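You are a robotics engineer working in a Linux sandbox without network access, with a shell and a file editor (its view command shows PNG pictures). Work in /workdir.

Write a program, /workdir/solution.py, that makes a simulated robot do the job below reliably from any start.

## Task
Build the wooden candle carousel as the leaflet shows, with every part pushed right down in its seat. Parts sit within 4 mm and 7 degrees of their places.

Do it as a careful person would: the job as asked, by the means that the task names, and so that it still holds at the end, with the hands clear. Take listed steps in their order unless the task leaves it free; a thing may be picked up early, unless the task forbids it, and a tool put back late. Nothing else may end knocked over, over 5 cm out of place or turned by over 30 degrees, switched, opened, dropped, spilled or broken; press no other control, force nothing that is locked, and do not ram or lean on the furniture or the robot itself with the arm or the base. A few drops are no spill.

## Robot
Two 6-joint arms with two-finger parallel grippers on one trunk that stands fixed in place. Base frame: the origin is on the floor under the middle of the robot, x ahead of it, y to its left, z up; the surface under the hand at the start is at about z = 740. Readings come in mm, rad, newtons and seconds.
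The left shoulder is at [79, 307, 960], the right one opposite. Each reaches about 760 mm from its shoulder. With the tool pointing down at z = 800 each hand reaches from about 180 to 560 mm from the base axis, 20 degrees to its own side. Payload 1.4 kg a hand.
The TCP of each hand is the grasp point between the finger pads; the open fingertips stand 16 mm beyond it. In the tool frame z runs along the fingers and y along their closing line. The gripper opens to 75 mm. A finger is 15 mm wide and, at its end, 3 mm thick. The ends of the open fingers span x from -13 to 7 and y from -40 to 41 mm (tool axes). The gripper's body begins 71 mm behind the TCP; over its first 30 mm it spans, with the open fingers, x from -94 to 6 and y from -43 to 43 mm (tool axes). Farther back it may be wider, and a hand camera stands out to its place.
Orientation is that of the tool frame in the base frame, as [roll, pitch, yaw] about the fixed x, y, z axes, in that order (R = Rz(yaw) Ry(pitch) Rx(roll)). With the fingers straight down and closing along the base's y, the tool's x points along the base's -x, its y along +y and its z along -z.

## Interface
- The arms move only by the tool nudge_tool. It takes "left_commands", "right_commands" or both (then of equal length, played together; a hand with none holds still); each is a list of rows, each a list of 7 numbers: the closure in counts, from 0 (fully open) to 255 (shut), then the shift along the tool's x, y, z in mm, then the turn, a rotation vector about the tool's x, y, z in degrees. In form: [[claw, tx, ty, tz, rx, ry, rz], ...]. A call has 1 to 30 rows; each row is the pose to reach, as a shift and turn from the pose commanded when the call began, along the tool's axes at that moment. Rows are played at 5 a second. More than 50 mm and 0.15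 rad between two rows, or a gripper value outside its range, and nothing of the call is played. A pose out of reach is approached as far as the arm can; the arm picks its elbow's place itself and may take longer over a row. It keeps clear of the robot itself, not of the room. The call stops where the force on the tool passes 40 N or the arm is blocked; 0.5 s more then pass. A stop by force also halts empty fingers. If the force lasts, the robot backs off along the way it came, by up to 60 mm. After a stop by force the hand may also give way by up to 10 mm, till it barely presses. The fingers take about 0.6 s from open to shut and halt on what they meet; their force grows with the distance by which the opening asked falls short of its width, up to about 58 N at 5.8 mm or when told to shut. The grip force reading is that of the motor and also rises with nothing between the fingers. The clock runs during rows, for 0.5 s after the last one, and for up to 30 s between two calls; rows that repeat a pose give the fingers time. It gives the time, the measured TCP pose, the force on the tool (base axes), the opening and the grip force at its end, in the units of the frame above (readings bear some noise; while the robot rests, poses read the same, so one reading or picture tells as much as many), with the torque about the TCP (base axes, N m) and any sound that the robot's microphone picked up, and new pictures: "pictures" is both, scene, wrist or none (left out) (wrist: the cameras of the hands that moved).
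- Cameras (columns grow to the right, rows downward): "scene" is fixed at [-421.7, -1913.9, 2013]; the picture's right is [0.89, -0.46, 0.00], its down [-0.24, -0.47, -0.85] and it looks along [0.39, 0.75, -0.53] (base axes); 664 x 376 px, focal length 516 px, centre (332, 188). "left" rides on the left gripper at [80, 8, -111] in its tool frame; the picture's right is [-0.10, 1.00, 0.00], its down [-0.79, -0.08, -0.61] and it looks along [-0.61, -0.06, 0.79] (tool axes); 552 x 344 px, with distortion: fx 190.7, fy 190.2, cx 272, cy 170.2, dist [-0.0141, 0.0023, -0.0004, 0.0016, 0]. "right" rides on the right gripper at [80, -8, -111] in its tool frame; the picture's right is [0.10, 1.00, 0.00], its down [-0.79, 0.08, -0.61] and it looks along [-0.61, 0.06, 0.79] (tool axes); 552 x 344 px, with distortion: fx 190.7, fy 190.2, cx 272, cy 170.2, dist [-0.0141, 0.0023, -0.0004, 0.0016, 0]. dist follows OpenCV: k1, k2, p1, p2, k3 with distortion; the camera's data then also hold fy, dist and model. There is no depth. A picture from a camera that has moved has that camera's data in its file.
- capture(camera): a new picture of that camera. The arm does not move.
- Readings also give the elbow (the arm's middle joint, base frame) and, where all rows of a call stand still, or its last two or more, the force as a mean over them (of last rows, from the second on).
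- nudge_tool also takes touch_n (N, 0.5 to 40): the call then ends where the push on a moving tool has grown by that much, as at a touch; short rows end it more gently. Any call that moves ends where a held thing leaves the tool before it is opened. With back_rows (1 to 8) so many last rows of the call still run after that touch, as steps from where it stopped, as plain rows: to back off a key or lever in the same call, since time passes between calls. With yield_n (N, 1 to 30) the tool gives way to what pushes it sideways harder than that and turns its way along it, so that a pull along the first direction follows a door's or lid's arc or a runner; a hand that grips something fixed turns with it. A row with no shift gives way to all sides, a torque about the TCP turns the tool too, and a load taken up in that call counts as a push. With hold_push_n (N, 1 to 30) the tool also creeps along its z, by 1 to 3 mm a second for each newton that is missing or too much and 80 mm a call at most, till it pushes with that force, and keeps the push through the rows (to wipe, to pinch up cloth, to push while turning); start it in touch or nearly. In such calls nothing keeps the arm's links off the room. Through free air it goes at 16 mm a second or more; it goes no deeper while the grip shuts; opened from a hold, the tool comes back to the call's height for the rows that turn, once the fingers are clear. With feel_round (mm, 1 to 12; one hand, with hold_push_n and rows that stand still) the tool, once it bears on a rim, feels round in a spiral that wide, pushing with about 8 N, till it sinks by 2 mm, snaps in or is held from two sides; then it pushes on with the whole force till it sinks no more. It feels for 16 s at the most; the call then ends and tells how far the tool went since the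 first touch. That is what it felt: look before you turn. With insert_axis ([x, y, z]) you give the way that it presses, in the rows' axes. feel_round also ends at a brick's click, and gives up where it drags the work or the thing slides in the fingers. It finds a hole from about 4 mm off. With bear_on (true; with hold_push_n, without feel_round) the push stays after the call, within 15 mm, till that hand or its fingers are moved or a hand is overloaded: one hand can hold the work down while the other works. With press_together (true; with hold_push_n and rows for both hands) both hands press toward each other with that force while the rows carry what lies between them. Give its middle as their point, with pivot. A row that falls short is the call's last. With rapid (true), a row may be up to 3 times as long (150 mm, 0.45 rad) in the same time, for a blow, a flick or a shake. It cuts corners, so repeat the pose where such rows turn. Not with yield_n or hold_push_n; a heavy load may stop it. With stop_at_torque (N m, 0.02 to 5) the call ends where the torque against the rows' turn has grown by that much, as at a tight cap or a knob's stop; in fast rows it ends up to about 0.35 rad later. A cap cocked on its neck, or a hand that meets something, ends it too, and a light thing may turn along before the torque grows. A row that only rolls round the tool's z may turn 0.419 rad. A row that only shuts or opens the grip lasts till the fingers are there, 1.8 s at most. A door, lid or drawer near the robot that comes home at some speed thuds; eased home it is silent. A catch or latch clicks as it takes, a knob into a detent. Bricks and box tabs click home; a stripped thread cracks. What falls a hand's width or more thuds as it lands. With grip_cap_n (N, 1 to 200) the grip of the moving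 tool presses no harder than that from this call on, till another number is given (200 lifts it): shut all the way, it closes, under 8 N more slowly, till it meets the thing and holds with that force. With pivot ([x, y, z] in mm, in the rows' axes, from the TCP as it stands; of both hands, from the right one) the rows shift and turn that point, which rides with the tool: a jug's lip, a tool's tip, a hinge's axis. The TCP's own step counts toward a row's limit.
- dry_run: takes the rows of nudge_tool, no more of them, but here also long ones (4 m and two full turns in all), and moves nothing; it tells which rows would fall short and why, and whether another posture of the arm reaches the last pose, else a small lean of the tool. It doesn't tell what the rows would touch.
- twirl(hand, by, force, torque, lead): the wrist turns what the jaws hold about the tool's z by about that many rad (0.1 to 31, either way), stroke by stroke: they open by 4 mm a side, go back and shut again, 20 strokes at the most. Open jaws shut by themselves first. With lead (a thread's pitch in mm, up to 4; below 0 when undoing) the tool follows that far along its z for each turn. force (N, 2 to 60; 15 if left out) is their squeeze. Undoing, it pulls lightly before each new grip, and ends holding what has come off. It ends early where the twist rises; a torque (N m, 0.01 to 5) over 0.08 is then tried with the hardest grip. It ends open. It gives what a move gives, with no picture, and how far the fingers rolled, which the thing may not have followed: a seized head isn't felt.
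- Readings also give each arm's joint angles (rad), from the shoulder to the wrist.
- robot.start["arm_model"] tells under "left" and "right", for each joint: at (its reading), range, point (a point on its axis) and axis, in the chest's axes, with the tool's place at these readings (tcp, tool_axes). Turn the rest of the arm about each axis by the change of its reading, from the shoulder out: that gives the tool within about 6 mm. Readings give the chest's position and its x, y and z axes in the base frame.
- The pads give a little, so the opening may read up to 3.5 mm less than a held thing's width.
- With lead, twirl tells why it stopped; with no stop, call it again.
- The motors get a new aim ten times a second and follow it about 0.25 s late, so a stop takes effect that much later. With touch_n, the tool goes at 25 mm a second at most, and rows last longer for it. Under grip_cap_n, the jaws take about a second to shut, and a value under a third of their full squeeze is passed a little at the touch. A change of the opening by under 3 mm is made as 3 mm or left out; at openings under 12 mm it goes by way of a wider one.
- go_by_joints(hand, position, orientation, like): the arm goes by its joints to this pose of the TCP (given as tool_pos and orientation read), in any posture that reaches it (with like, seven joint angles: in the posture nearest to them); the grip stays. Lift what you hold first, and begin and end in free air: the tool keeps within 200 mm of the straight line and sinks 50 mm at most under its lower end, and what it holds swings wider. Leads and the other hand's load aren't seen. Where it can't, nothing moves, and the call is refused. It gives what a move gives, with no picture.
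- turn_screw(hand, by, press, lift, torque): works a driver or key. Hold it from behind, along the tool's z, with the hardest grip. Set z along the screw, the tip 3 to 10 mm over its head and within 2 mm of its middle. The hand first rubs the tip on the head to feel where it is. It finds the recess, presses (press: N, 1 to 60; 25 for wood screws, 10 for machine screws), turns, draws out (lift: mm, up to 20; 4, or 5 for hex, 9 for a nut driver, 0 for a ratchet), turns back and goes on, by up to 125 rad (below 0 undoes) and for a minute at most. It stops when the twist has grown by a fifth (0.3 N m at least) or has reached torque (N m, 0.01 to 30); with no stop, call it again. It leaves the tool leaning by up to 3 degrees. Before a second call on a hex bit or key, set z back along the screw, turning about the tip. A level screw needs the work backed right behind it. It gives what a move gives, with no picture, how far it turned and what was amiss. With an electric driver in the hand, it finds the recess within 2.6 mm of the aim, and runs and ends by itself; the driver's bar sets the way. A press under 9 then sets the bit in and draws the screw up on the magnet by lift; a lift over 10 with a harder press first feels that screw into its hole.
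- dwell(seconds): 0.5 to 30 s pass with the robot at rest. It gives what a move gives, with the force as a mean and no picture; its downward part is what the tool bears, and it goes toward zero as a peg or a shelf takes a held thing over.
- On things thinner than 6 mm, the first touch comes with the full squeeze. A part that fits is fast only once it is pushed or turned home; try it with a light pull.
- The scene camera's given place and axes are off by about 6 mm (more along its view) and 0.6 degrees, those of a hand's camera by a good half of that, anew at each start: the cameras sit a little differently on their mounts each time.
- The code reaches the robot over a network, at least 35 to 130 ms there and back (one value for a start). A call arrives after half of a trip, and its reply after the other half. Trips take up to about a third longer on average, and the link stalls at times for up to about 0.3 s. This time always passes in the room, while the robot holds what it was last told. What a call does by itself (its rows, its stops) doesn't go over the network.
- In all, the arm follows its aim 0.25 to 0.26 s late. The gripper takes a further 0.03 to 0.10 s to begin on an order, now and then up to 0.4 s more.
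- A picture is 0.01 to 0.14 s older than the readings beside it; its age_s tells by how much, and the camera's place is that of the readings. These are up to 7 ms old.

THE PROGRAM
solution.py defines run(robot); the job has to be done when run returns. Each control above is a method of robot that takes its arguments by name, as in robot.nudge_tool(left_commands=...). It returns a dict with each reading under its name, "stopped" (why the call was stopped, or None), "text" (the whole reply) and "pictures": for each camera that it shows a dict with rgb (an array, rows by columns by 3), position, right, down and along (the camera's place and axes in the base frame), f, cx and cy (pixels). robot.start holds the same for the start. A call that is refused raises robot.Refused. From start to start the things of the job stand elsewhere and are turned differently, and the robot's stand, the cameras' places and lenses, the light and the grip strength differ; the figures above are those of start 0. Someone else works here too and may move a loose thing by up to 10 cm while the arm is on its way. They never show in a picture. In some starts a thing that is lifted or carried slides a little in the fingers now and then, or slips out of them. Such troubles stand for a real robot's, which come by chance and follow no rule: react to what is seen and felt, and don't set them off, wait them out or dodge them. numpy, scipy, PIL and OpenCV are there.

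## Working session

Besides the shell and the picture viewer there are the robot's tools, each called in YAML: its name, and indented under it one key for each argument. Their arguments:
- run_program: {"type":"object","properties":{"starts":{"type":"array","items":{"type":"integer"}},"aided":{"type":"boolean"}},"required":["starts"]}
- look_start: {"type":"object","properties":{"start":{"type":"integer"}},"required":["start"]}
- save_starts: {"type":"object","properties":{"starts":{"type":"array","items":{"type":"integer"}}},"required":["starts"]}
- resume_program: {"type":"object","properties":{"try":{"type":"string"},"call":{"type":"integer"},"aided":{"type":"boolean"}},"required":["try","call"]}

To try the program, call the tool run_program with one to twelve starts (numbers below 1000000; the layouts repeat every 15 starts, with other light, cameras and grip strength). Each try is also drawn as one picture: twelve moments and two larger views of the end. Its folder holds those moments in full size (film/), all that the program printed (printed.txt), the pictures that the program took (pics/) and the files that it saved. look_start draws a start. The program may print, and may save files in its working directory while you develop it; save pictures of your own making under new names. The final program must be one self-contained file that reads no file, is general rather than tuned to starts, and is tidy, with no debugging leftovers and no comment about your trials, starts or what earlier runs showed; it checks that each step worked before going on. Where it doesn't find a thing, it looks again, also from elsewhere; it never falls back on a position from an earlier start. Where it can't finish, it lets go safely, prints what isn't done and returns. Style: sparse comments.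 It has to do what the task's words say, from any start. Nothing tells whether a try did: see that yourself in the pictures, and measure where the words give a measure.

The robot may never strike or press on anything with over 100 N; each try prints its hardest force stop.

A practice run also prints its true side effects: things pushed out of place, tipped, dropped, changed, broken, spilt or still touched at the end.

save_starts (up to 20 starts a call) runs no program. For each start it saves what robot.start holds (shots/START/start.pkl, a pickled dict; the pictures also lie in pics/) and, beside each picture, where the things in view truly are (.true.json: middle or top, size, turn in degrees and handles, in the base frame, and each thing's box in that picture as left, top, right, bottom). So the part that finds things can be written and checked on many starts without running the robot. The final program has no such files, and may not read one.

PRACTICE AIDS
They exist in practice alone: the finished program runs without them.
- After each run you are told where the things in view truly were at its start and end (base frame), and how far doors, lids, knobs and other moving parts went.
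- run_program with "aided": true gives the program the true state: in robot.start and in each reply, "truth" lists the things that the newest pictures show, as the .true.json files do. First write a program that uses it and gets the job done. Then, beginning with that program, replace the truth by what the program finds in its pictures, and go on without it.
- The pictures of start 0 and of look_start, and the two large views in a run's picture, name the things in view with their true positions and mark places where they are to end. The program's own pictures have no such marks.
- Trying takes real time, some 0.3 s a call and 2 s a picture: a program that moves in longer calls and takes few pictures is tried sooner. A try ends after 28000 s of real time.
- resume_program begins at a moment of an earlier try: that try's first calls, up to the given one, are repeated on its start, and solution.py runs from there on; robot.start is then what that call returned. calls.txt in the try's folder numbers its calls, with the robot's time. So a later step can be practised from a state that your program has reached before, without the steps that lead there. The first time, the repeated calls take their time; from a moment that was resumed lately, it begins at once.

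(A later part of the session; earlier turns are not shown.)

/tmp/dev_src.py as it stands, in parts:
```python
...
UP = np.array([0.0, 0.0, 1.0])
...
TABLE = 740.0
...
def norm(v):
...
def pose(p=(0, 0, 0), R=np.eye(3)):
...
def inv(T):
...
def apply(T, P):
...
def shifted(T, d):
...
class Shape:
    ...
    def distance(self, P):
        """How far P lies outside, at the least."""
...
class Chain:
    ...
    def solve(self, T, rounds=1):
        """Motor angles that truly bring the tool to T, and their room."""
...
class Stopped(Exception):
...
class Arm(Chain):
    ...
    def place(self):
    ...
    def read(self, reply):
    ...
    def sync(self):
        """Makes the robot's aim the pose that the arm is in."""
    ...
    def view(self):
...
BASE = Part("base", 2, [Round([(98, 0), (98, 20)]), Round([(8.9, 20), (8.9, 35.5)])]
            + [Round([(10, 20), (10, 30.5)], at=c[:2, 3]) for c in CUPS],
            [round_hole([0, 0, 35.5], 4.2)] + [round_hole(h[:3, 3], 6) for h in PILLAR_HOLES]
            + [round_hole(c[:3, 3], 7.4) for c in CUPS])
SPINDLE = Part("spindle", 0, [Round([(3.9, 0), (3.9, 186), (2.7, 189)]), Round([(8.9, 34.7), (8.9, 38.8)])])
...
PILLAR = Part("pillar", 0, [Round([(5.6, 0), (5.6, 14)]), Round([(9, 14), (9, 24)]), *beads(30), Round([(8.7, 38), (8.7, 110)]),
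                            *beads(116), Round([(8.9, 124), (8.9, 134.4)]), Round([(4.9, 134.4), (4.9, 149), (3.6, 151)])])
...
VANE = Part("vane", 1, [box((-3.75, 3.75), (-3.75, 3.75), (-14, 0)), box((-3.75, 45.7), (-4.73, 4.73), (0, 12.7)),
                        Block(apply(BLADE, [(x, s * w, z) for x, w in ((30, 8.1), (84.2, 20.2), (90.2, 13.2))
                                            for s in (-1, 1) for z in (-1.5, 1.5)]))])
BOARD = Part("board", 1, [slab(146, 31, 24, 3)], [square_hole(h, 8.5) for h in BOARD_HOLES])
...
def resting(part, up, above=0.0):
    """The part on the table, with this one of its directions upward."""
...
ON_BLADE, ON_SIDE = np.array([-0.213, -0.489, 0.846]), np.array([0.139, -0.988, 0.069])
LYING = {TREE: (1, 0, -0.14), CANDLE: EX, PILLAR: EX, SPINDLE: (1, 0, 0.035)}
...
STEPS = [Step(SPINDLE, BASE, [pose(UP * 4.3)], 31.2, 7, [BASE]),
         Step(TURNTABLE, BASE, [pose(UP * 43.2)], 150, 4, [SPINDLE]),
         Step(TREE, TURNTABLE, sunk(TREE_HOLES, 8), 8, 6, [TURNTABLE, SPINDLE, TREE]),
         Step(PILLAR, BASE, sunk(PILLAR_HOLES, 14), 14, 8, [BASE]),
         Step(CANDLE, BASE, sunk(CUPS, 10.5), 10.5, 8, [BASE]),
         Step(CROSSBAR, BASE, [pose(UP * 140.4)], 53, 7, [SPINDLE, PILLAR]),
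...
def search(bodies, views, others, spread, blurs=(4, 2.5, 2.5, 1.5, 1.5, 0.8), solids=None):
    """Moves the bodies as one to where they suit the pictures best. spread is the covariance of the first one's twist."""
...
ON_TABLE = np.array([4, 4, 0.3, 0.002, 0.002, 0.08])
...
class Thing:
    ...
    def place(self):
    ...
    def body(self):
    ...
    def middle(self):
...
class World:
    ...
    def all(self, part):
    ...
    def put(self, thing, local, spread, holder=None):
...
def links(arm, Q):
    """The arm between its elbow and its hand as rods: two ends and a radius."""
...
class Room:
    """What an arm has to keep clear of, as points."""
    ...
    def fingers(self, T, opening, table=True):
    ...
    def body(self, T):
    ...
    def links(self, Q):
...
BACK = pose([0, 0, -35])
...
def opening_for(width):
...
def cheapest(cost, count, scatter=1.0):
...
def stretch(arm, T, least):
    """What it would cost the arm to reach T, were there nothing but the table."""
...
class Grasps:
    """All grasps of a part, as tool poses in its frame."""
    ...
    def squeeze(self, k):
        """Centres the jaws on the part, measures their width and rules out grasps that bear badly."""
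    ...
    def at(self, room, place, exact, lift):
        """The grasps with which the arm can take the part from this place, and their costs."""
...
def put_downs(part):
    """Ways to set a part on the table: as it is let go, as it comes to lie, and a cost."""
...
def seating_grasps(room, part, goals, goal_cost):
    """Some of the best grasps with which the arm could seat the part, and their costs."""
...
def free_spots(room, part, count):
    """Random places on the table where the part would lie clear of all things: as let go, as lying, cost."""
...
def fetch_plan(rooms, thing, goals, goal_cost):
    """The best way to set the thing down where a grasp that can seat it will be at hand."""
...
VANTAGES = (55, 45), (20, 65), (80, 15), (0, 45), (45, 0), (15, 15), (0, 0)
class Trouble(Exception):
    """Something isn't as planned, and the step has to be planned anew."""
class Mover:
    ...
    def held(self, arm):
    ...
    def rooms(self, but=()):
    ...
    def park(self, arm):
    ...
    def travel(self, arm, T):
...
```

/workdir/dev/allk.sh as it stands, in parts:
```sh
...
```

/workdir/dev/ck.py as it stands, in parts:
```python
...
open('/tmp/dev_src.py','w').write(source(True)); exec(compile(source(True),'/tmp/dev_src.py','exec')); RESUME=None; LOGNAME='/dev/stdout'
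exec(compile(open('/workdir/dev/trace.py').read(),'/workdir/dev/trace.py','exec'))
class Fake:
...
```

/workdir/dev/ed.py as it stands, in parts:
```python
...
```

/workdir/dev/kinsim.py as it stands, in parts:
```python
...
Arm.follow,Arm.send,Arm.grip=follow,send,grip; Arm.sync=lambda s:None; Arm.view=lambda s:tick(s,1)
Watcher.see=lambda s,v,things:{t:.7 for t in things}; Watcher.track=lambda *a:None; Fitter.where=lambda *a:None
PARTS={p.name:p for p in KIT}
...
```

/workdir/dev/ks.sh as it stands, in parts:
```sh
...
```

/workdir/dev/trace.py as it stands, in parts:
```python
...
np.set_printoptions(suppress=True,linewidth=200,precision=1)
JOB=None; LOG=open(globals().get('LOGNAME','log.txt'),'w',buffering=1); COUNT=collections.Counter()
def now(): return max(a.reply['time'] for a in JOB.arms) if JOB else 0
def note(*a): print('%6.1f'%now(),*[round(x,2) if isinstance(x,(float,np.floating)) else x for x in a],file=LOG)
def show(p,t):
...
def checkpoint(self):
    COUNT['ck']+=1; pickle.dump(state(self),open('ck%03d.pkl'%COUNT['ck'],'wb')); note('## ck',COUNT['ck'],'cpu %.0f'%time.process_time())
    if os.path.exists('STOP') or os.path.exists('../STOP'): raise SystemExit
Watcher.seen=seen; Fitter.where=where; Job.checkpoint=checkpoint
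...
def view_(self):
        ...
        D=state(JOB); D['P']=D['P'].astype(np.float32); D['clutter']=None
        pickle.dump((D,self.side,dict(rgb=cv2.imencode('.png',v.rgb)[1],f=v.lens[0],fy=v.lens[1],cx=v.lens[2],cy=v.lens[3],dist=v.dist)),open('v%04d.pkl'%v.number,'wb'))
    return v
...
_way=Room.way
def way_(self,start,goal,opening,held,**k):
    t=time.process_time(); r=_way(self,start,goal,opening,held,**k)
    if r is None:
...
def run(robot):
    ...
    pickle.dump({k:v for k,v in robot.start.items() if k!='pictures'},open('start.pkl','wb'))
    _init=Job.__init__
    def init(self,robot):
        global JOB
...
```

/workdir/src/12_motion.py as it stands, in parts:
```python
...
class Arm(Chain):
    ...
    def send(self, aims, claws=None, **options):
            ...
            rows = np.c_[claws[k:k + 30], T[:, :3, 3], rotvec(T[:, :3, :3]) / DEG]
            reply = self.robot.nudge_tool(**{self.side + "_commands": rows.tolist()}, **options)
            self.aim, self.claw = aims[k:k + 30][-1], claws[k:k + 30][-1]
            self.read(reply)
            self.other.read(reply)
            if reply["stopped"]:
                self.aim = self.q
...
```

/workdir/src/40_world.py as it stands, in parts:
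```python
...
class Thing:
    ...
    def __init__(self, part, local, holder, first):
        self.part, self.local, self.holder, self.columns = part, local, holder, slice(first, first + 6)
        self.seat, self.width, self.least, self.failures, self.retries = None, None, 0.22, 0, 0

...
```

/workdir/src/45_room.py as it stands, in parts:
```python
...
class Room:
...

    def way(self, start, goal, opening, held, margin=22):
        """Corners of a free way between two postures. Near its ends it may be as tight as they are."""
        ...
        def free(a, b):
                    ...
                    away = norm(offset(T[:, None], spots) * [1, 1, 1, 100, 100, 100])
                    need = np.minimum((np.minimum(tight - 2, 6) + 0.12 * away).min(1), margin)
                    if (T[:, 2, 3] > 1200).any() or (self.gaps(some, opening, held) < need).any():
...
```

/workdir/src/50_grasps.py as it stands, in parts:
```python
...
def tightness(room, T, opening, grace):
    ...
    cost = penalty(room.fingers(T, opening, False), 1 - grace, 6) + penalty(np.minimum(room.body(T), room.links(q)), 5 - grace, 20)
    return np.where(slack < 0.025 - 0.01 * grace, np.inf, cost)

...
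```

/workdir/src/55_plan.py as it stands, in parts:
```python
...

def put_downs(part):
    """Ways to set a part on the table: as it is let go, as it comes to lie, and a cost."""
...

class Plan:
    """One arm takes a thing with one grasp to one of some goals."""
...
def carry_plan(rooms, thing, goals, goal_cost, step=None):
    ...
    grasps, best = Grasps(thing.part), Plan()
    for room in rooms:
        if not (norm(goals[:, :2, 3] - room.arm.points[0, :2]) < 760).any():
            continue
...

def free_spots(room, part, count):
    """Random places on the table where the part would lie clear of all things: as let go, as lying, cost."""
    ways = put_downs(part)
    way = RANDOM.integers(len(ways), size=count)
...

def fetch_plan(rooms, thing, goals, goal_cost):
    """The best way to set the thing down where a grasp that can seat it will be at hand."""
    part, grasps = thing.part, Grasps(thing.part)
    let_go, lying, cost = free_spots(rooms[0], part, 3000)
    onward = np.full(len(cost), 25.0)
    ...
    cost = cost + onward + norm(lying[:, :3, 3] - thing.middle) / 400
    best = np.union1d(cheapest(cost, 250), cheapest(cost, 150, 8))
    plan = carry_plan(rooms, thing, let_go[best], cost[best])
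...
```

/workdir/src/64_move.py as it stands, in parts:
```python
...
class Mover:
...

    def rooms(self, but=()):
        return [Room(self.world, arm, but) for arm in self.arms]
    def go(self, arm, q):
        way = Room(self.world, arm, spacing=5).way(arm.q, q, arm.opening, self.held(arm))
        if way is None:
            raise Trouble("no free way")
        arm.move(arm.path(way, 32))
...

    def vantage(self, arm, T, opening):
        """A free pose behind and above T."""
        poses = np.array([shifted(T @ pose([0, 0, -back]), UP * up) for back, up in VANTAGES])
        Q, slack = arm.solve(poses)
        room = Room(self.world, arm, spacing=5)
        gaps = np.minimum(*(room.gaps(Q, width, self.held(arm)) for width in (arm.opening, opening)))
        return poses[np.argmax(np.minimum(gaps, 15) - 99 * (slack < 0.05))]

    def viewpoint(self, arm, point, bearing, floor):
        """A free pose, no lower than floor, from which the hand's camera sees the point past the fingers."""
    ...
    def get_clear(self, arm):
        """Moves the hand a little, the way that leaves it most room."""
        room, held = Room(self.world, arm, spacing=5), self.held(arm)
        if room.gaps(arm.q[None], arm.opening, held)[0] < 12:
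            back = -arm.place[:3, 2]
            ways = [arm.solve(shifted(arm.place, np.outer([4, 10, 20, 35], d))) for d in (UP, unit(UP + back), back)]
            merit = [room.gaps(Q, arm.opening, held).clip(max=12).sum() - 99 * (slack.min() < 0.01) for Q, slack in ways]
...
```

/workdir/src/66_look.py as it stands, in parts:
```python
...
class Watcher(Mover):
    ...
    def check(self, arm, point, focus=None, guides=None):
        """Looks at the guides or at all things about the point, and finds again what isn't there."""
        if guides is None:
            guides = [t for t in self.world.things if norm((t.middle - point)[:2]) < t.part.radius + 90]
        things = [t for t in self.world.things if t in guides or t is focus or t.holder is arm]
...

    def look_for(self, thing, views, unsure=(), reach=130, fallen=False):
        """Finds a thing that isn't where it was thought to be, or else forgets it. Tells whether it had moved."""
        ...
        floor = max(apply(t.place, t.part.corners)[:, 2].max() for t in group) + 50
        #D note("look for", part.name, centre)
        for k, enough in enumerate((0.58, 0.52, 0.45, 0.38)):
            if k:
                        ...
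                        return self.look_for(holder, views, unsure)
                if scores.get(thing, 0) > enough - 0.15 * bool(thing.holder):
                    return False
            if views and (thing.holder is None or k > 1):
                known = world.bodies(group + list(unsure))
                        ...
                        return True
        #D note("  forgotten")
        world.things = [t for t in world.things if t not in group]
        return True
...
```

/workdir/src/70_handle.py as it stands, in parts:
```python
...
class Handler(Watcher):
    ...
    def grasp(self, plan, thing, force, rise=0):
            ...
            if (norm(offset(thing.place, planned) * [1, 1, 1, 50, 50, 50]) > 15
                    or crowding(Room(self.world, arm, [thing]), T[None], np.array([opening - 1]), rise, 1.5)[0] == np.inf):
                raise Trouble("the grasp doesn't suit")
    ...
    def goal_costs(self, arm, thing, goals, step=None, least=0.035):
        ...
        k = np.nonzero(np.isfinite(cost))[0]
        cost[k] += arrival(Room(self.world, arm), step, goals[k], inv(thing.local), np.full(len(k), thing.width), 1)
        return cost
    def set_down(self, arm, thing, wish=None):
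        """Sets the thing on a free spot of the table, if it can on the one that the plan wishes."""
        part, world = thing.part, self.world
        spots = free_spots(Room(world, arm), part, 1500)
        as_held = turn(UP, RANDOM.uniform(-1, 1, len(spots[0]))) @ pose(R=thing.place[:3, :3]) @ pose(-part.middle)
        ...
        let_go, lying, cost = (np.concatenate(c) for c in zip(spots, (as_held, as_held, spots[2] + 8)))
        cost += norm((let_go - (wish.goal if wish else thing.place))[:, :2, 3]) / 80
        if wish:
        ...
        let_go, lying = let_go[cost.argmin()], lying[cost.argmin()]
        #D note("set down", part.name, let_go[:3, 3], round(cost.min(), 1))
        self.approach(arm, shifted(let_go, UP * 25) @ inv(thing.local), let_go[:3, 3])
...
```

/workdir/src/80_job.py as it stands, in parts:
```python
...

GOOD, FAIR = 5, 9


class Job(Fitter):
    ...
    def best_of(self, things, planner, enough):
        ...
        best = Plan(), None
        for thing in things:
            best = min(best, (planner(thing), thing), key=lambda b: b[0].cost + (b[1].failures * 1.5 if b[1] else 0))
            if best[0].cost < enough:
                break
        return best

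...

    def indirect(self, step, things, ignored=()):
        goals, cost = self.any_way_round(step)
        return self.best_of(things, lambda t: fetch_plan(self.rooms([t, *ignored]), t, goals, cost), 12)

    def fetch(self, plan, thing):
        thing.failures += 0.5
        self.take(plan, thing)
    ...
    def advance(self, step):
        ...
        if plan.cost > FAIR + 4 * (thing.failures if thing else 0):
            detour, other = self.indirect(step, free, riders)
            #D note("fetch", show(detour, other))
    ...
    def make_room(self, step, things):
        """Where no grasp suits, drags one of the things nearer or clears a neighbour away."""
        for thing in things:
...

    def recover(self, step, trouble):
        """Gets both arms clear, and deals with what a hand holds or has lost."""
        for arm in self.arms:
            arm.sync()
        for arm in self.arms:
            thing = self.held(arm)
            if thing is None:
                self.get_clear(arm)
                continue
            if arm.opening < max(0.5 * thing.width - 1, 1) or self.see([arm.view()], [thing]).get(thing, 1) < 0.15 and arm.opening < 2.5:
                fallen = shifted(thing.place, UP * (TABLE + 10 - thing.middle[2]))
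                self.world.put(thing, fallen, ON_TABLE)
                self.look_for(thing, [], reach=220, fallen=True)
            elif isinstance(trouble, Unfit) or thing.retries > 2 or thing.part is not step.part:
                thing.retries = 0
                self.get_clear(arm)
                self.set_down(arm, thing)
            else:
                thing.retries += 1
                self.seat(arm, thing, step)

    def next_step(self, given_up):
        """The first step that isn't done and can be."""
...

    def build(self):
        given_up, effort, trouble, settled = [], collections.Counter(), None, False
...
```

View /workdir/v/a.png

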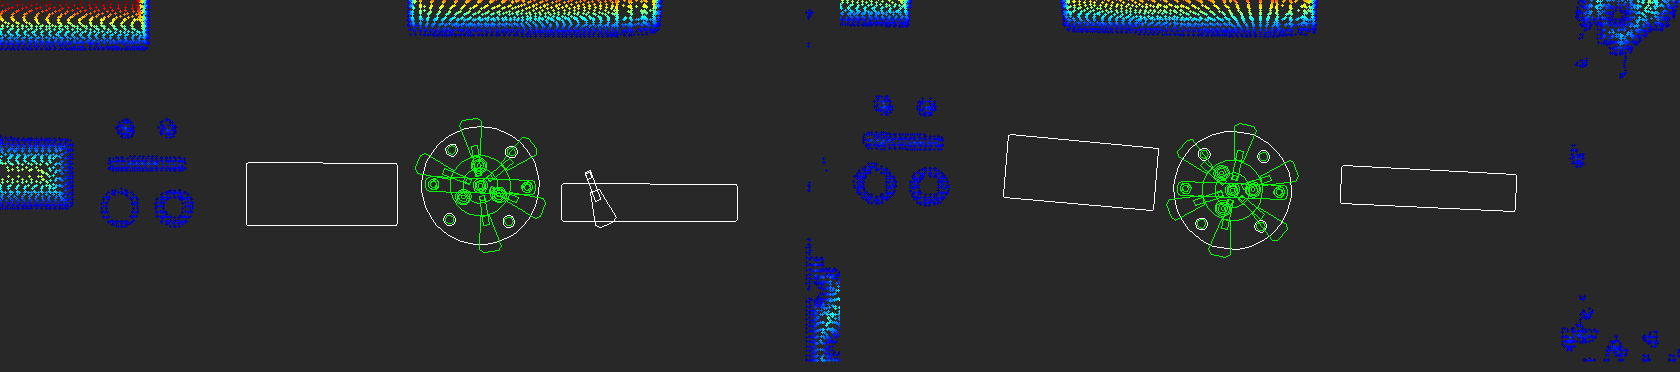

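```bash
cd /workdir; export OMP_NUM_THREADS=1 OPENBLAS_NUM_THREADS=1; cat > /tmp/t1.py <<'E'
exec(open('/workdir/dev/ck.py').read())
import glob
j=load(max(glob.glob('/tmp/k2/ck*.pkl'))); t=[t for t in j.world.all(VANE) if t.seat is None][0]; print(t.place*[100,100,100,1]); b=j.world.all(BOARD)[0]; print(BOARD.distance(apply(inv(b.place)@t.place,VANE.surface)).min(), apply(t.place,VANE.corners)[:,2].min())
G=Grasps(VANE); print(len(G.cost),G.exact.sum())
for room in j.rooms([t]):
    T=t.place@G.poses; c=stretch(room.arm,T,.03); k=np.nonzero(np.isfinite(c))[0]; G.squeeze(k); k=k[np.isfinite(G.cost[k])]; T=t.place@G.poses[k]
    if not len(k): continue
    f=room.fingers(T,opening_for(G.width[k])); bd=room.body(T); bb=room.body(T@BACK); print(len(k),(f>1).sum(),(bd>5).sum(),((f>1)&(bd>5)).sum(),((f>1)&(bd>5)&(bb>5)).sum(), np.sort(f[bd>5])[-20:], np.sort(bd[f>1])[-20:])
    print(len(G.at(room,t.place,False,32)[0]))
E
python3 /tmp/t1.py
```

```text
[[ -93.3   32.7   15.   509.2]
 [ -33.3  -94.3   -1.2 -280.5]
 [  13.7   -6.1   98.9  754.9]
 [   0.     0.     0.     1. ]]
-5.8430214 740.3634133426037
22080 384
101 0 1 0 0 [-6.4] []
0
904 15 500 15 15 [0.4 0.4 0.4 0.4 0.4 1.3 1.3 1.4 1.4 1.8 1.8 1.8 1.8 2.7 2.8 2.8 2.8 2.8 2.8 2.9] [ 7.2  9.8 12.4 13.8 14.9 17.5 18.9 19.8 20.  21.5 24.  24.  24.  26.6 29.2]
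11
```

```bash
cd /workdir; export OMP_NUM_THREADS=1 OPENBLAS_NUM_THREADS=1; python3 - <<'E'
exec(open('dev/ed.py').read())
cut('55','def put_downs(','class Plan','''def put_downs(thing):
    """Ways to set a thing on the table: as it is let go, as it comes to lie, and a cost."""
    part = thing.part
    if part is VANE:
        ways = [(resting(part, ON_BLADE + t * (ON_SIDE - ON_BLADE), 8 * t), resting(part, ON_BLADE), 2 * t) for t in (0, 0.35, 0.6)]
    else:
        ups = [(UP, 0)] * (part not in (PILLAR, SPINDLE)) + [(LYING.get(part), 1)] * (part in LYING)
        ways = [(resting(part, up), resting(part, up), cost) for up, cost in ups]
    return 3 * ways + [(resting(part, thing.place[2, :3], above), ways[0][1], 9 + above / 4) for above in (2, 10)]


''')
sub('55','def free_spots(room, part, count):','def free_spots(room, thing, count):')
sub('55','where the part would lie clear of all things: as let go, as lying, cost."""\n    ways = put_downs(part)','where the thing would lie clear of all others: as let go, as lying, cost."""\n    part, ways = thing.part, put_downs(thing)')
sub('55','free_spots(rooms[0], part, 3000)','free_spots(rooms[0], thing, 3500)')
sub('55','cheapest(cost, 150, 8))','cheapest(cost, 200, 10))')
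cut('70','        part, world = thing.part, self.world\n        spots','        cost += norm((let_go','''        let_go, lying, cost = free_spots(Room(self.world, arm), thing, 2500)
''')
sub('70','#D note("set down", part.name','#D note("set down", thing.part.name')
sub('45','def way(self, start, goal, opening, held, margin=22):','def way(self, start, goal, opening, held, margin):')
sub('45','+ 0.12 * away).min(1), margin)','+ 0.006 * margin * np.maximum(away - 30, 0)).min(1), margin)')
sub('64','''        way = Room(self.world, arm, spacing=5).way(arm.q, q, arm.opening, self.held(arm))
        if way is None:
''','''        room, held = Room(self.world, arm, spacing=5), self.held(arm)
        way = room.way(arm.q, q, arm.opening, held, 24) or room.way(arm.q, q, arm.opening, held, 10)
        if way is None:
''')
sub('80','''        for thing in things:
            cost, *plan = self.drag_plan(thing)''','''        for thing in things:
            if not thing.studied:
                return self.study(thing)
        for thing in things:
            cost, *plan = self.drag_plan(thing)''')
sub('80','"""Where no grasp suits, drags one of the things nearer or clears a neighbour away."""','"""Where no grasp suits: looks closer, drags one of the things nearer or clears a neighbour away."""')
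sub('40','self.seat, self.width, self.least, self.failures, self.retries = None, None, 0.22, 0, 0','self.seat, self.width, self.least, self.failures, self.retries, self.studied = None, None, 0.22, 0, 0, False')
sub('66','    def look_for(','''    def study(self, thing):
        """Looks at a loose thing from two sides."""
        thing.studied = True
        views = [self.view_of(thing.middle, k, TABLE + 110) for k in (1, 2)]
        self.track(views, thing, 1.5 * sway(thing)[0], sway(thing)[1], [thing.local] * 2)
        if self.see(views, [thing]).get(thing, 1) < 0.4:
            self.look_for(thing, views)

    def look_for(''')
E
sed -i 's/def way_(self,start,goal,opening,held,\*\*k)/def way_(self,start,goal,opening,held,m)/; s/_way(self,start,goal,opening,held,\*\*k)/_way(self,start,goal,opening,held,m)/; s/note(.NOWAY.,self.arm.side/note("NOWAY",m,self.arm.side/' dev/trace.py
sh dev/allk.sh 1 2 0 3 4 5;  M=30 sh dev/ks.sh 1 2 0 3 4 5 | grep -v "^fetch .* to \[.*75[45].\]"
```

```text
1 t 923 cpu 77 {'spin': 1, 'turn': 2, 'tree': 3, 'pill': 2, 'cand': 4, 'cros': 3, 'hub': 1, 'vane': 6} trouble 1 tight 0;
2 t 1070 cpu 124 {'spin': 1, 'turn': 1, 'tree': 4, 'pill': 2, 'cand': 4, 'cros': 1, 'hub': 2, 'vane': 15, 'nowa': 9} trouble 4 tight 0;
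0 t 1003 cpu 81 {'spin': 1, 'nowa': 3, 'turn': 4, 'tree': 4, 'pill': 2, 'cand': 4, 'cros': 2, 'hub': 1, 'vane': 6} trouble 3 tight 0;
4 t 1020 cpu 90 {'spin': 1, 'turn': 1, 'tree': 3, 'pill': 2, 'cand': 4, 'cros': 3, 'hub': 1, 'vane': 9} trouble 0 tight 0;
3 t 1078 cpu 128 {'spin': 1, 'turn': 1, 'tree': 3, 'pill': 2, 'cand': 4, 'cros': 2, 'hub': 2, 'vane': 15} trouble 4 tight 7;
5 t 947 cpu 68 {'spin': 1, 'turn': 1, 'tree': 4, 'pill': 2, 'cand': 4, 'cros': 1, 'hub': 1, 'vane': 7} trouble 0 tight 0;
== 1
base right c3.5 w18 at [ 0. -0. 40.] tilt 0->0 from [ 442. -125.  739.] to [ 332. -112.  739.] [1.] [2.8 0. ]
grasp turntable right c4.6 w24 at [-7.  7. 30.] tilt 57->57 from [595.  74. 740.] to [ 332. -112.  782.]
TROUBLE Unfit()
fetch none
drag crossbar right [ 635.7 -285.2  746.5] [-60.3 105.2   0. ] tilt 32.66
== 2
base right c13.7 w18 at [ 0.  4. 39.] tilt 23->23 from [ 561. -108.  739.] to [ 491. -100.  739.] [4.3] [6.5 1.6]
  spun -74 [  0.    0.    0.   -0.2  -0.3 -74.1]
fetch left c3.2 w17 at [-2.  3. 36.] tilt 45->45 from [686. 128. 740.] to [364.  71. 740.]
NOWAY 10 right [ 345. -259.  799.  387. -228.  794.] f [20.4 16.3] b [30.   9.9] l [123.1  32.5] h None slack [55.3 15.7]
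TROUBLE Trouble('no free way')
fetch right c14.8 w13 at [12.  5. 17.] tilt 34->34 from [ 509. -280.  755.] to [ 574. -535.  757.]
  spun 74 [ 0.   0.   0.  -0.1 -0.  74.1]
== 0
base right c4.3 w18 at [ 1. -2. 40.] tilt 7->7 from [ 394. -144.  739.] to [ 326. -140.  739.] [1.3] [2.2 0. ]
NOWAY 24 left [ 317. -128.  905.  289.  509. 1038.] f [ 9.6 30. ] b [30. 30.] l [144.2 232.1] h None slack [34.4 26.8]
TROUBLE Unfit()
grasp turntable right c4.3 w24 at [-9.  3. 30.] tilt 57->57 from [574.  77. 740.] to [ 326. -140.  782.]
TROUBLE Unfit()
grasp turntable right c4.4 w24 at [-9. -3. 30.] tilt 57->57 from [566.  42. 740.] to [ 326. -140.  782.]
TROUBLE Unfit()
  spun 74 [ 0.   0.   0.   0.2  0.2 74.1]
== 3
base none [] [2.7 0.1]
fetch left c4.1 w42 at [-10. -11.  29.] tilt 57->57 from [755. 193. 740.] to [591. 275. 740.]
grasp vane right c7.3 w32 at [60. -5. 18.] tilt 30->14 from [ 413. -225.  757.] to [ 339. -222.  754.]
TROUBLE Trouble("the grasp doesn't suit")
grasp vane right c3.7 w19 at [22. -7. 12.] tilt 32->33 from [628. -90. 754.] to [ 614. -261.  754.]
!! tight [  0.4 -12.9 232.4] ['travel', 'go', 'move']
grasp vane right c3.7 w19 at [22. -7. 12.] tilt 32->33 from [628. -90. 754.] to [ 614. -261.  754.]
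TROUBLE Trouble("the grasp doesn't suit")
grasp vane right c6.2 w31 at [62. -6. 18.] tilt 29->27 from [ 413. -225.  757.] to [ 298. -153.  754.]
!! tight [ -7.6  -6.7 147.2] ['travel', 'go', 'move']
grasp vane right c3.4 w19 at [22. -7. 12.] tilt 32->33 from [628. -90. 754.] to [ 620. -309.  754.]
!! tight [-10.5 -11.8 288.5] ['travel', 'go', 'move']
grasp vane right c3.4 w19 at [22. -7. 12.] tilt 32->33 from [628. -90. 754.] to [ 620. -309.  754.]
TROUBLE Trouble("the grasp doesn't suit")
grasp vane right c2.9 w19 at [22. -7. 12.] tilt 32->33 from [628. -90. 754.] to [ 638. -251.  754.]
!! tight [-12.2 -11.8 297.8] ['travel', 'go', 'move']
grasp vane right c2.9 w19 at [22. -7. 12.] tilt 32->33 from [628. -90. 754.] to [ 638. -251.  754.]
TROUBLE Trouble("the grasp doesn't suit")
  spun 74 [ 0.   0.   0.  -0.1  0.  74.1]
== 4
base right c8.9 w18 at [ 2.  1. 40.] tilt 8->8 from [ 454. -177.  739.] to [ 337. -181.  739.] [2.8] [4.9 0. ]
== 5
base right c6.2 w18 at [ 0.  4. 39.] tilt 22->22 from [ 567. -131.  740.] to [ 326. -140.  740.] [1.8] [7.7 1.5]
  spun -74 [  0.    0.    0.   -0.2  -0.2 -74.1]
  spun -74 [  0.    0.    0.    0.    0.1 -74.1]
```

```bash
cd /workdir; export OMP_NUM_THREADS=1 OPENBLAS_NUM_THREADS=1; grep -n -B6 -A3 Unfit /tmp/k0/log.txt | head -24 | cut -c1-150; cat > /tmp/t1.py <<'E'
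exec(open('/workdir/dev/ck.py').read())
import re
n=int(re.search(r'Unfit.*\n.*## ck (\d+)',open('/tmp/k0/log.txt').read()).group(1))
j=load('/tmp/k0/ck%03d.pkl'%n); a=j.arms[1]; t=j.held(a); st=STEPS[1]; goals=j.mounted(BASE)[0].place@j.open_seats(st)[0]; T=goals@inv(t.local); R=Room(j.world,a)
print(stretch(a,T,.035)); 
for P in (T,T@BACK,shifted(T,UP*st.lift)):
    q,s=a.solve(P); k=np.isfinite(stretch(a,T,.035)); print(s[k]*100,R.fingers(P,42)[k],R.body(P)[k],R.links(q)[k],sep='\n'); print()
E
python3 /tmp/t1.py
```

```text
[0.7 0.8 1.  inf inf inf inf inf inf inf inf inf inf inf inf inf inf inf inf inf inf inf inf 1.4 0.9 0.7 0.5 0.4 0.5 1.  1.3 1.3 1.1 0.6 0.4 0.5]
[54.6 53.8 25.8 18.5 48.7 56.2 42.7 29.4 19.4 12.5  8.8  8.4 11.3 17.3 26.5 39. ]
[13.7 12.7 13.7 12.7 13.7 12.7 13.7 12.7 13.7 12.7 13.7 12.7 13.7 12.7 13.7 12.7]
[ 3.9  3.9  3.9  3.9  3.9  1.5 -5.2 -6.8 -6.7 -5.4  1.   3.9  3.9  3.9  3.9  3.9]
[100.7 133.3 151.4  63.5  63.4  51.5  63.9  74.2  54.2  37.8  28.8  28.   34.7  49.1  70.9  92.7]

[54.7 37.7  9.5  3.1 30.  54.1 45.6 28.6 15.2  5.8  0.6 -0.   4.  12.4 24.8 40.9]
[19.1 19.1 18.9 19.1 19.1 17.8 19.1 19.1 19.1 18.9 18.9 19.1 19.1 19.1 17.8 19.1]
[ 20.8  20.8  20.8   8.9 -10.7 -25.1 -33.6 -36.  -36.  -33.8 -25.6 -11.6   7.9  30.   30.   30. ]
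[122.8 147.5 162.1  49.6  40.6  57.6  74.6  68.4  35.8  13.1   0.4  -1.1   8.8  29.2  58.8  97.5]

[57.7 45.2 17.6 11.1 37.9 56.2 63.9 70.2 61.5 55.8 52.9 52.6 54.8 59.8 67.6 66.7]
[26.3 26.3 26.3 26.3 26.3 24.9 24.9 24.9 24.9 24.9 26.3 26.3 26.3 26.3 26.3 26.3]
[30. 30. 30. 30. 30. 30. 30. 30. 30. 30. 30. 30. 30. 30. 30. 30.]
[214.3 202.4 222.5 179.9 155.2 132.7 114.7 102.1  94.6 103.5 112.1 111.2 117.8 131.9 153.2 181.3]
```

```bash
cd /workdir; export OMP_NUM_THREADS=1 OPENBLAS_NUM_THREADS=1; python3 - <<'E'
exec(open('dev/ed.py').read())
sub('50','0.025 - 0.01 * grace','0.025 - 0.005 * grace')
sub('70','np.full(len(k), thing.width), 1)','np.full(len(k), thing.width), 3)')
sub('70','rise, 1.5)[0]','rise, 2)[0]')
sub('55','def fetch_plan(rooms, thing, goals, goal_cost):','def fetch_plan(rooms, seating_rooms, thing, goals, goal_cost):')
sub('55','''    for room in rooms:
        k, seating = seating_grasps(room, part, goals, goal_cost)''','''    for room, seating_room in zip(rooms, seating_rooms):
        k, seating = seating_grasps(seating_room, part, goals, goal_cost)''')
cut('64','    def vantage(','    def viewpoint','''    def vantage(self, arm, T, opening):
        """A free pose behind and above T."""
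        poses = np.array([[shifted(T @ pose([0, 0, -back * t]), UP * up * t) for t in (1, 0.6, 0.3)] for back, up in VANTAGES])
        Q, slack = arm.solve(poses)
        room, held = Room(self.world, arm, spacing=5), self.held(arm)
        gaps = np.minimum(room.gaps(Q[:, 0], arm.opening, held), 8 + room.gaps(Q.reshape(-1, 6), opening, held).reshape(-1, 3).min(1))
        return poses[np.argmax(np.minimum(gaps, 15) - 99 * (slack[:, 0] < 0.05)), 0]

''')
sub('64','''        way = room.way(arm.q, q, arm.opening, held, 24) or''','''        if room.gaps(q[None], arm.opening, held)[0] < -2:
            raise Trouble("something is in the way")
        way = room.way(arm.q, q, arm.opening, held, 24) or''')
sub('64','''    def rooms(self''','''    def has_lost(self, arm):
        thing = self.held(arm)
        return thing is not None and arm.opening < max(0.5 * thing.width - 1, 1)

    def rooms(self''')
sub('66','''        if guides is None:
            guides = [t''','''        if self.has_lost(arm):
            raise Trouble("the thing has left the hand")
        if guides is None:
            guides = [t''')
sub('66','''        #D note("look for", part.name, centre)
''','''        shown = []
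        #D note("look for", part.name, centre)
''')
sub('66','''                if scores.get(thing, 0) > enough - 0.15 * bool(thing.holder):
                    return False
''','''                shown += [scores[t] for t in scores if t is thing]
                if scores.get(thing, 0) > enough - 0.15 * bool(thing.holder):
                    return False
''')
sub('66','''        #D note("  forgotten")
''','''        if thing.seat is not None and max(shown, default=1) > 0.17:
            return False
        #D note("  forgotten")
''')
cut('80','    def indirect(','    def fetch(','''    def indirect(self, step, things, ignored=()):
        goals, cost = self.any_way_round(step)
        riders = self.mounted(step.part) if step.holder is not BASE else []
        return self.best_of(things, lambda t: fetch_plan(self.rooms([t, *ignored]), self.rooms([t, *ignored, *riders]), t, goals, cost), 12)

''')
sub('80','self.indirect(step, free, riders)','self.indirect(step, free)')
cut('80','    def recover(','    def next_step','''    def recover(self, step, trouble):
        """Gets both arms clear, and deals with what a hand holds or has lost."""
        for arm in self.arms:
            arm.sync()
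        for arm in self.arms:
            thing = self.held(arm)
            if thing is None:
                self.get_clear(arm)
            elif self.has_lost(arm) or self.see([arm.view()], [thing]).get(thing, 1) < 0.15 and arm.opening < 2.5:
                self.world.put(thing, shifted(thing.place, UP * (TABLE + 10 - thing.middle[2])), ON_TABLE)
                self.get_clear(arm)
                self.look_for(thing, [], reach=220, fallen=True)
            elif isinstance(trouble, Unfit) or thing.retries > 2 or not step or thing.part is not step.part or not self.mounted(BASE):
                thing.retries = 0
                self.get_clear(arm)
                self.set_down(arm, thing)
            else:
                thing.retries += 1
                self.seat(arm, thing, step)

''')
cut('80','    def build(',None,'''    def inspect(self):
        """Looks from two sides whether all that was seated is still there."""
        for base in self.mounted(BASE):
            for arm in self.arms:
                T = self.viewpoint(arm, base.middle + UP * 90, 0, TABLE + 200)
                if T is not None:
                    self.travel(arm, T)
                    self.check(arm, base.middle)

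    def build(self):
        given_up, effort, trouble, settled = [], collections.Counter(), None, False
        while True:
            step = self.next_step(given_up)
            stage = step, step and len(self.free_seats(step))
            effort[stage] += 1
            if effort[stage] > PATIENCE:
                if step is None:
                    return
                given_up.append(step)
                continue
            try:
                if trouble or any(map(self.held, self.arms)):
                    last, trouble = trouble, None
                    self.recover(step, last)
                elif step is None:
                    return self.inspect()
                elif not self.mounted(BASE):
                    self.search_table()
                elif step.part is SPINDLE and effort[stage] < 8 and not settled:
                    self.draw_near(*self.mounted(BASE))
                    settled = True
                else:
                    self.advance(step)
            except (Trouble, Stopped) as error:
                #D note("TROUBLE", repr(error))
                trouble = error
            #D self.checkpoint()

    def finish(self):
        """Takes the hands clear and tells what isn't done."""
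        for arm in self.arms * 2:
            with contextlib.suppress(Trouble, Stopped):
                self.get_clear(arm)
                self.park(arm)
        missing = [f"{step.part.name} ({len(self.free_seats(step))})" for step in STEPS if self.free_seats(step)]
        print("Not done: " + ", ".join(missing) if missing else "The carousel is built.")


def run(robot):
    job = Job(robot)
    job.start()
    job.build()
    job.finish()
''')
sub('80','GOOD, FAIR = 5, 9\n','GOOD, FAIR = 5, 9\nPATIENCE = 20\n')
sub('12','''            reply = self.robot.nudge_tool(**{self.side + "_commands": rows.tolist()}, **options)
''','''            try:
                reply = self.robot.nudge_tool(**{self.side + "_commands": rows.tolist()}, **options)
            except self.robot.Refused as refusal:
                raise Stopped(str(refusal)) from refusal
''')
E
sed -i 's/^Watcher.see=lambda/Watcher.look_for=None; Watcher.see=lambda/' dev/kinsim.py
sh dev/allk.sh 3 0;  M=30 sh dev/ks.sh 3 0 | grep -v "^fetch .* to \[.*75[45].\]"; python3 dev/build.py dev; (sh dev/allk.sh 8 9 10 11 12 13 14 > /tmp/allk.txt 2>&1 &)
```

```text
The carousel is built.;0 t 955 cpu 86 {'spin': 1, 'nowa': 2, 'turn': 1, 'tree': 4, 'pill': 2, 'cand': 4, 'cros': 2, 'hub': 1, 'vane': 6} trouble 0 tight 0;
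The carousel is built.;3 t 1186 cpu 138 {'spin': 1, 'turn': 1, 'tree': 3, 'pill': 2, 'cand': 4, 'cros': 2, 'hub': 2, 'vane': 15} trouble 0 tight 0;
== 3
base none [] [2.7 0.1]
fetch left c4.9 w42 at [-10.  11.  29.] tilt 57->57 from [755. 193. 740.] to [321. 114. 740.]
  spun 59 [ 0.   0.   0.  -0.1 -0.1 58.5]
  spun 74 [ 0.   0.   0.  -0.2  0.  74.1]
  spun -74 [  0.    0.    0.    0.2  -0.1 -74.1]
== 0
base right c4.3 w18 at [ 1. -2. 40.] tilt 7->7 from [ 394. -144.  739.] to [ 326. -140.  739.] [1.3] [2.2 0. ]
  spun 74 [ 0.   0.   0.   0.2  0.2 74.1]
2834 lines
```

```bash
cd /workdir; python3 - <<'E'
s=open('/workdir/dev/trace.py').read()
s=s.replace("dist=v.dist)),open(","dist=v.dist),LAST[0]),open(")
s=s.replace("JOB=None;","JOB=None; LAST=[None]; MAXTROUBLE=int(open('/workdir/dev/maxtrouble').read());")
s=s.replace("def note(*a): print(","def note(*a): COUNT['trouble']+=a[0]=='TROUBLE'; print(")
s=s.replace("if os.path.exists('STOP') or","if COUNT['trouble']>MAXTROUBLE or os.path.exists('STOP') or")
s=s.replace("    _init=Job.__init__\n","""    if hasattr(robot,'capture'):
        class Spy:
            def __getattr__(s,k): return getattr(real,k)
            def capture(s,**k): r=real.capture(**k); LAST[0]=r.get('truth'); return r
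        real,robot=robot,Spy()
    _init=Job.__init__
""")
open('/workdir/dev/trace.py','w').write(s)
E
echo 8 > dev/maxtrouble; python3 dev/build.py dev
```

```text
2839 lines
```

run_program:
  starts: [0,1,5,7]
  aided: true

```text
start 0: the program ran to its end; ended at 3811 s after 1959 calls; force stops 0; side effects: wj mould bridge tipped; wj mould bridge was pushed out of place; picture: runs/033_start0/film.png
truly, at the start (base frame, mm): carousel base middle [397.0, -146.0, 758.0], turned 84.0 degrees; spindle middle [458.0, 118.0, 839.0], turned -90.0 degrees; white turntable middle [565.0, 50.0, 753.0], turned -87.0 degrees; green tree middle [637.0, 231.0, 771.0], turned -64.0 degrees; green tree middle [592.0, 187.0, 771.0], turned -2.0 degrees; green tree middle [331.0, 38.0, 771.0], turned 51.0 degrees; turned pillar middle [460.0, 170.0, 825.0], turned -90.0 degrees; turned pillar middle [460.0, 66.0, 825.0], turned -90.0 degrees; crossbar middle [550.0, -400.0, 747.0], turned -90.0 degrees; red hub middle [488.0, 296.0, 759.0], turned 165.0 degrees; vane middle [448.0, -308.0, 768.0], turned 0.0 degrees; vane middle [448.0, -356.0, 768.0], turned 0.0 degrees; vane middle [336.0, -376.0, 747.0], turned -82.0 degrees; vane middle [503.0, -578.0, 747.0], turned 131.0 degrees; vane middle [615.0, -343.0, 747.0], turned 49.0 degrees; vane middle [580.0, -488.0, 754.0], turned 126.0 degrees
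truly, at the end (base frame, mm): carousel base middle [325.0, -147.0, 758.0], turned 90.0 degrees; spindle middle [326.0, -145.0, 840.0], turned -146.0 degrees; white turntable middle [319.0, -170.0, 811.0], turned -28.0 degrees; green tree middle [637.0, 231.0, 771.0], turned -64.0 degrees; green tree middle [592.0, 187.0, 771.0], turned -2.0 degrees; green tree middle [331.0, 38.0, 771.0], turned 51.0 degrees; turned pillar middle [324.0, -70.0, 821.0], turned -149.0 degrees; turned pillar middle [340.0, -302.0, 749.0], turned -51.0 degrees; crossbar middle [550.0, -400.0, 747.0], turned -90.0 degrees; vane middle [448.0, -308.0, 768.0], turned 0.0 degrees; vane middle [448.0, -356.0, 768.0], turned 0.0 degrees; vane middle [337.0, -377.0, 747.0], turned -82.0 degrees; vane middle [503.0, -578.0, 747.0], turned 131.0 degrees; vane middle [615.0, -343.0, 747.0], turned 49.0 degrees; vane middle [580.0, -488.0, 754.0], turned 126.0 degrees; red candle middle [460.0, 14.0, 778.0], turned -90.0 degrees
stopped by file

start 1: the program ran to its end; ended at 1599 s after 739 calls; force stops 0; side effects: none; picture: runs/033_start1/film.png
truly, at the start (base frame, mm): carousel base middle [448.0, -127.0, 758.0], turned -108.0 degrees; spindle middle [464.0, 151.0, 839.0], turned -86.0 degrees; white turntable middle [604.0, 71.0, 753.0], turned -180.0 degrees; green tree middle [311.0, 152.0, 771.0], turned -165.0 degrees; green tree middle [326.0, 228.0, 771.0], turned 155.0 degrees; green tree middle [321.0, 43.0, 771.0], turned -66.0 degrees; turned pillar middle [463.0, 203.0, 825.0], turned -86.0 degrees; turned pillar middle [470.0, 99.0, 825.0], turned -86.0 degrees; crossbar middle [641.0, -290.0, 747.0], turned -85.0 degrees; red hub middle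 [575.0, 196.0, 759.0], turned -126.0 degrees; vane middle [474.0, -304.0, 768.0], turned 1.0 degrees; vane middle [582.0, -385.0, 747.0], turned 69.0 degrees; vane middle [443.0, -592.0, 760.0], turned 32.0 degrees; vane middle [478.0, -448.0, 768.0], turned 1.0 degrees; vane middle [560.0, -521.0, 747.0], turned -174.0 degrees; vane middle [327.0, -410.0, 747.0], turned -175.0 degrees
truly, at the end (base frame, mm): carousel base middle [319.0, -157.0, 758.0], turned -77.0 degrees; spindle middle [294.0, -48.0, 786.0], turned 24.0 degrees; white turntable middle [285.0, -76.0, 801.0], turned 121.0 degrees; green tree middle [362.0, -20.0, 750.0], turned -23.0 degrees; green tree middle [400.0, 3.0, 750.0], turned -87.0 degrees; green tree middle [267.0, 4.0, 750.0], turned -121.0 degrees; turned pillar middle [469.0, 99.0, 825.0], turned -86.0 degrees; crossbar middle [641.0, -290.0, 747.0], turned -85.0 degrees; vane middle [474.0, -304.0, 768.0], turned 1.0 degrees; vane middle [582.0, -385.0, 747.0], turned 69.0 degrees; vane middle [443.0, -592.0, 760.0], turned 32.0 degrees; vane middle [478.0, -448.0, 768.0], turned 1.0 degrees; vane middle [560.0, -521.0, 747.0], turned -174.0 degrees; vane middle [327.0, -410.0, 747.0], turned -175.0 degrees; red candle middle [473.0, 47.0, 778.0], turned -86.0 degrees; red candle middle [292.0, 39.0, 747.0], turned -54.0 degrees
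  return _methods._mean(a, axis=axis, dtype=dtype,
  ret = ret.dtype.type(ret / rcount)
                                             ~~~^^^^^^^^^^^^^^^^^^^^^^^^^^^^^^^^^^^^^^^^^^^^^^^^^^^^^^^^^^^^^^^^^
  File "solution.py", line 1727, in <genexpr>
    places, scores = (np.concatenate(c) for c in zip(*(self.candidates(part, rest, centre, reach) for rest in rests)))
                                                       ~~~~~~~~~~~~~~~^^^^^^^^^^^^^^^^^^^^^^^^^^^
  File "solution.py", line 1703, in candidates
    own = self.maps[int(np.median(level)), :, :, np.bincount(colour).argmax()] > 0.35
                    ~~~^^^^^^^^^^^^^^^^^^
ValueError: cannot convert float NaN to integer

start 5: the program ran to its end; ended at 780 s after 532 calls; force stops 0; side effects: none; picture: runs/033_start5/film.png
truly, at the start (base frame, mm): carousel base middle [558.0, -143.0, 758.0], turned -93.0 degrees; spindle middle [464.0, 106.0, 839.0], turned -97.0 degrees; white turntable middle [587.0, 97.0, 753.0], turned -102.0 degrees; green tree middle [560.0, 303.0, 771.0], turned -78.0 degrees; green tree middle [434.0, 296.0, 771.0], turned -93.0 degrees; green tree middle [496.0, 298.0, 771.0], turned 7.0 degrees; turned pillar middle [473.0, 157.0, 825.0], turned -97.0 degrees; turned pillar middle [460.0, 54.0, 825.0], turned -97.0 degrees; crossbar middle [651.0, -495.0, 747.0], turned -25.0 degrees; red hub middle [699.0, 280.0, 759.0], turned -108.0 degrees; vane middle [357.0, -355.0, 747.0], turned 57.0 degrees; vane middle [631.0, -319.0, 747.0], turned 68.0 degrees; vane middle [480.0, -443.0, 768.0], turned -5.0 degrees; vane middle [476.0, -490.0, 768.0], turned -5.0 degrees; vane middle [410.0, -568.0, 769.0], turned -74.0 degrees; vane middle [558.0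, -586.0, 747.0], turned -19.0 degrees
truly, at the end (base frame, mm): carousel base middle [316.0, -141.0, 758.0], turned -93.0 degrees; spindle middle [316.0, -140.0, 839.0], turned -32.0 degrees; white turntable middle [315.0, -140.0, 797.0], turned -32.0 degrees; green tree middle [349.0, -141.0, 816.0], turned 160.0 degrees; green tree middle [297.0, -169.0, 816.0], turned -97.0 degrees; green tree middle [299.0, -110.0, 815.0], turned -5.0 degrees; turned pillar middle [312.0, -219.0, 821.0], turned -85.0 degrees; turned pillar middle [321.0, -63.0, 821.0], turned -134.0 degrees; crossbar middle [651.0, -495.0, 747.0], turned -25.0 degrees; red hub middle [699.0, 280.0, 759.0], turned -108.0 degrees; vane middle [357.0, -355.0, 747.0], turned 57.0 degrees; vane middle [631.0, -319.0, 747.0], turned 68.0 degrees; vane middle [480.0, -443.0, 768.0], turned -5.0 degrees; vane middle [476.0, -490.0, 768.0], turned -5.0 degrees; vane middle [410.0, -568.0, 769.0], turned -74.0 degrees; vane middle [558.0, -586.0, 747.0], turned -19.0 degrees
  return _methods._mean(a, axis=axis, dtype=dtype,
  ret = ret.dtype.type(ret / rcount)
                                             ~~~^^^^^^^^^^^^^^^^^^^^^^^^^^^^^^^^^^^^^^^^^^^^^^^^^^^^^^^^^^^^^^^^^
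  File "solution.py", line 1727, in <genexpr>
    places, scores = (np.concatenate(c) for c in zip(*(self.candidates(part, rest, centre, reach) for rest in rests)))
                                                       ~~~~~~~~~~~~~~~^^^^^^^^^^^^^^^^^^^^^^^^^^^
  File "solution.py", line 1703, in candidates
    own = self.maps[int(np.median(level)), :, :, np.bincount(colour).argmax()] > 0.35
                    ~~~^^^^^^^^^^^^^^^^^^
ValueError: cannot convert float NaN to integer

start 7: the program ran to its end; ended at 654 s after 429 calls; force stops 0; side effects: none; picture: runs/033_start7/film.png
truly, at the start (base frame, mm): carousel base middle [430.0, -208.0, 758.0], turned -89.0 degrees; spindle middle [458.0, 68.0, 839.0], turned -90.0 degrees; white turntable middle [654.0, 151.0, 753.0], turned 98.0 degrees; green tree middle [354.0, 194.0, 771.0], turned 179.0 degrees; green tree middle [578.0, -67.0, 771.0], turned -8.0 degrees; green tree middle [327.0, 109.0, 771.0], turned -100.0 degrees; turned pillar middle [460.0, 120.0, 825.0], turned -90.0 degrees; turned pillar middle [460.0, 16.0, 825.0], turned -90.0 degrees; crossbar middle [635.0, -221.0, 747.0], turned -100.0 degrees; red hub middle [539.0, 188.0, 759.0], turned 141.0 degrees; vane middle [335.0, -369.0, 747.0], turned 8.0 degrees; vane middle [504.0, -386.0, 747.0], turned -141.0 degrees; vane middle [321.0, -527.0, 747.0], turned 138.0 degrees; vane middle [599.0, -469.0, 747.0], turned 59.0 degrees; vane middle [507.0, -656.0, 751.0], turned -16.0 degrees; vane middle [497.0, -554.0, 751.0], turned -81.0 degrees
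truly, at the end (base frame, mm): carousel base middle [329.0, -137.0, 758.0], turned -114.0 degrees; spindle middle [330.0, -137.0, 839.0], turned -169.0 degrees; white turntable middle [329.0, -137.0, 797.0], turned 42.0 degrees; green tree middle [352.0, -163.0, 815.0], turned -135.0 degrees; green tree middle [567.0, -20.0, 750.0], turned 16.0 degrees; green tree middle [340.0, -105.0, 816.0], turned -149.0 degrees; turned pillar middle [461.0, 122.0, 825.0], turned -90.0 degrees; turned pillar middle [461.0, 18.0, 825.0], turned -90.0 degrees; crossbar middle [635.0, -221.0, 747.0], turned -100.0 degrees; red hub middle [539.0, 188.0, 759.0], turned 141.0 degrees; vane middle [335.0, -369.0, 747.0], turned 8.0 degrees; vane middle [504.0, -386.0, 747.0], turned -141.0 degrees; vane middle [321.0, -527.0, 747.0], turned 138.0 degrees; vane middle [599.0, -469.0, 747.0], turned 59.0 degrees; vane middle [507.0, -656.0, 751.0], turned -16.0 degrees; vane middle [497.0, -554.0, 751.0], turned -81.0 degrees
stopped by file
```

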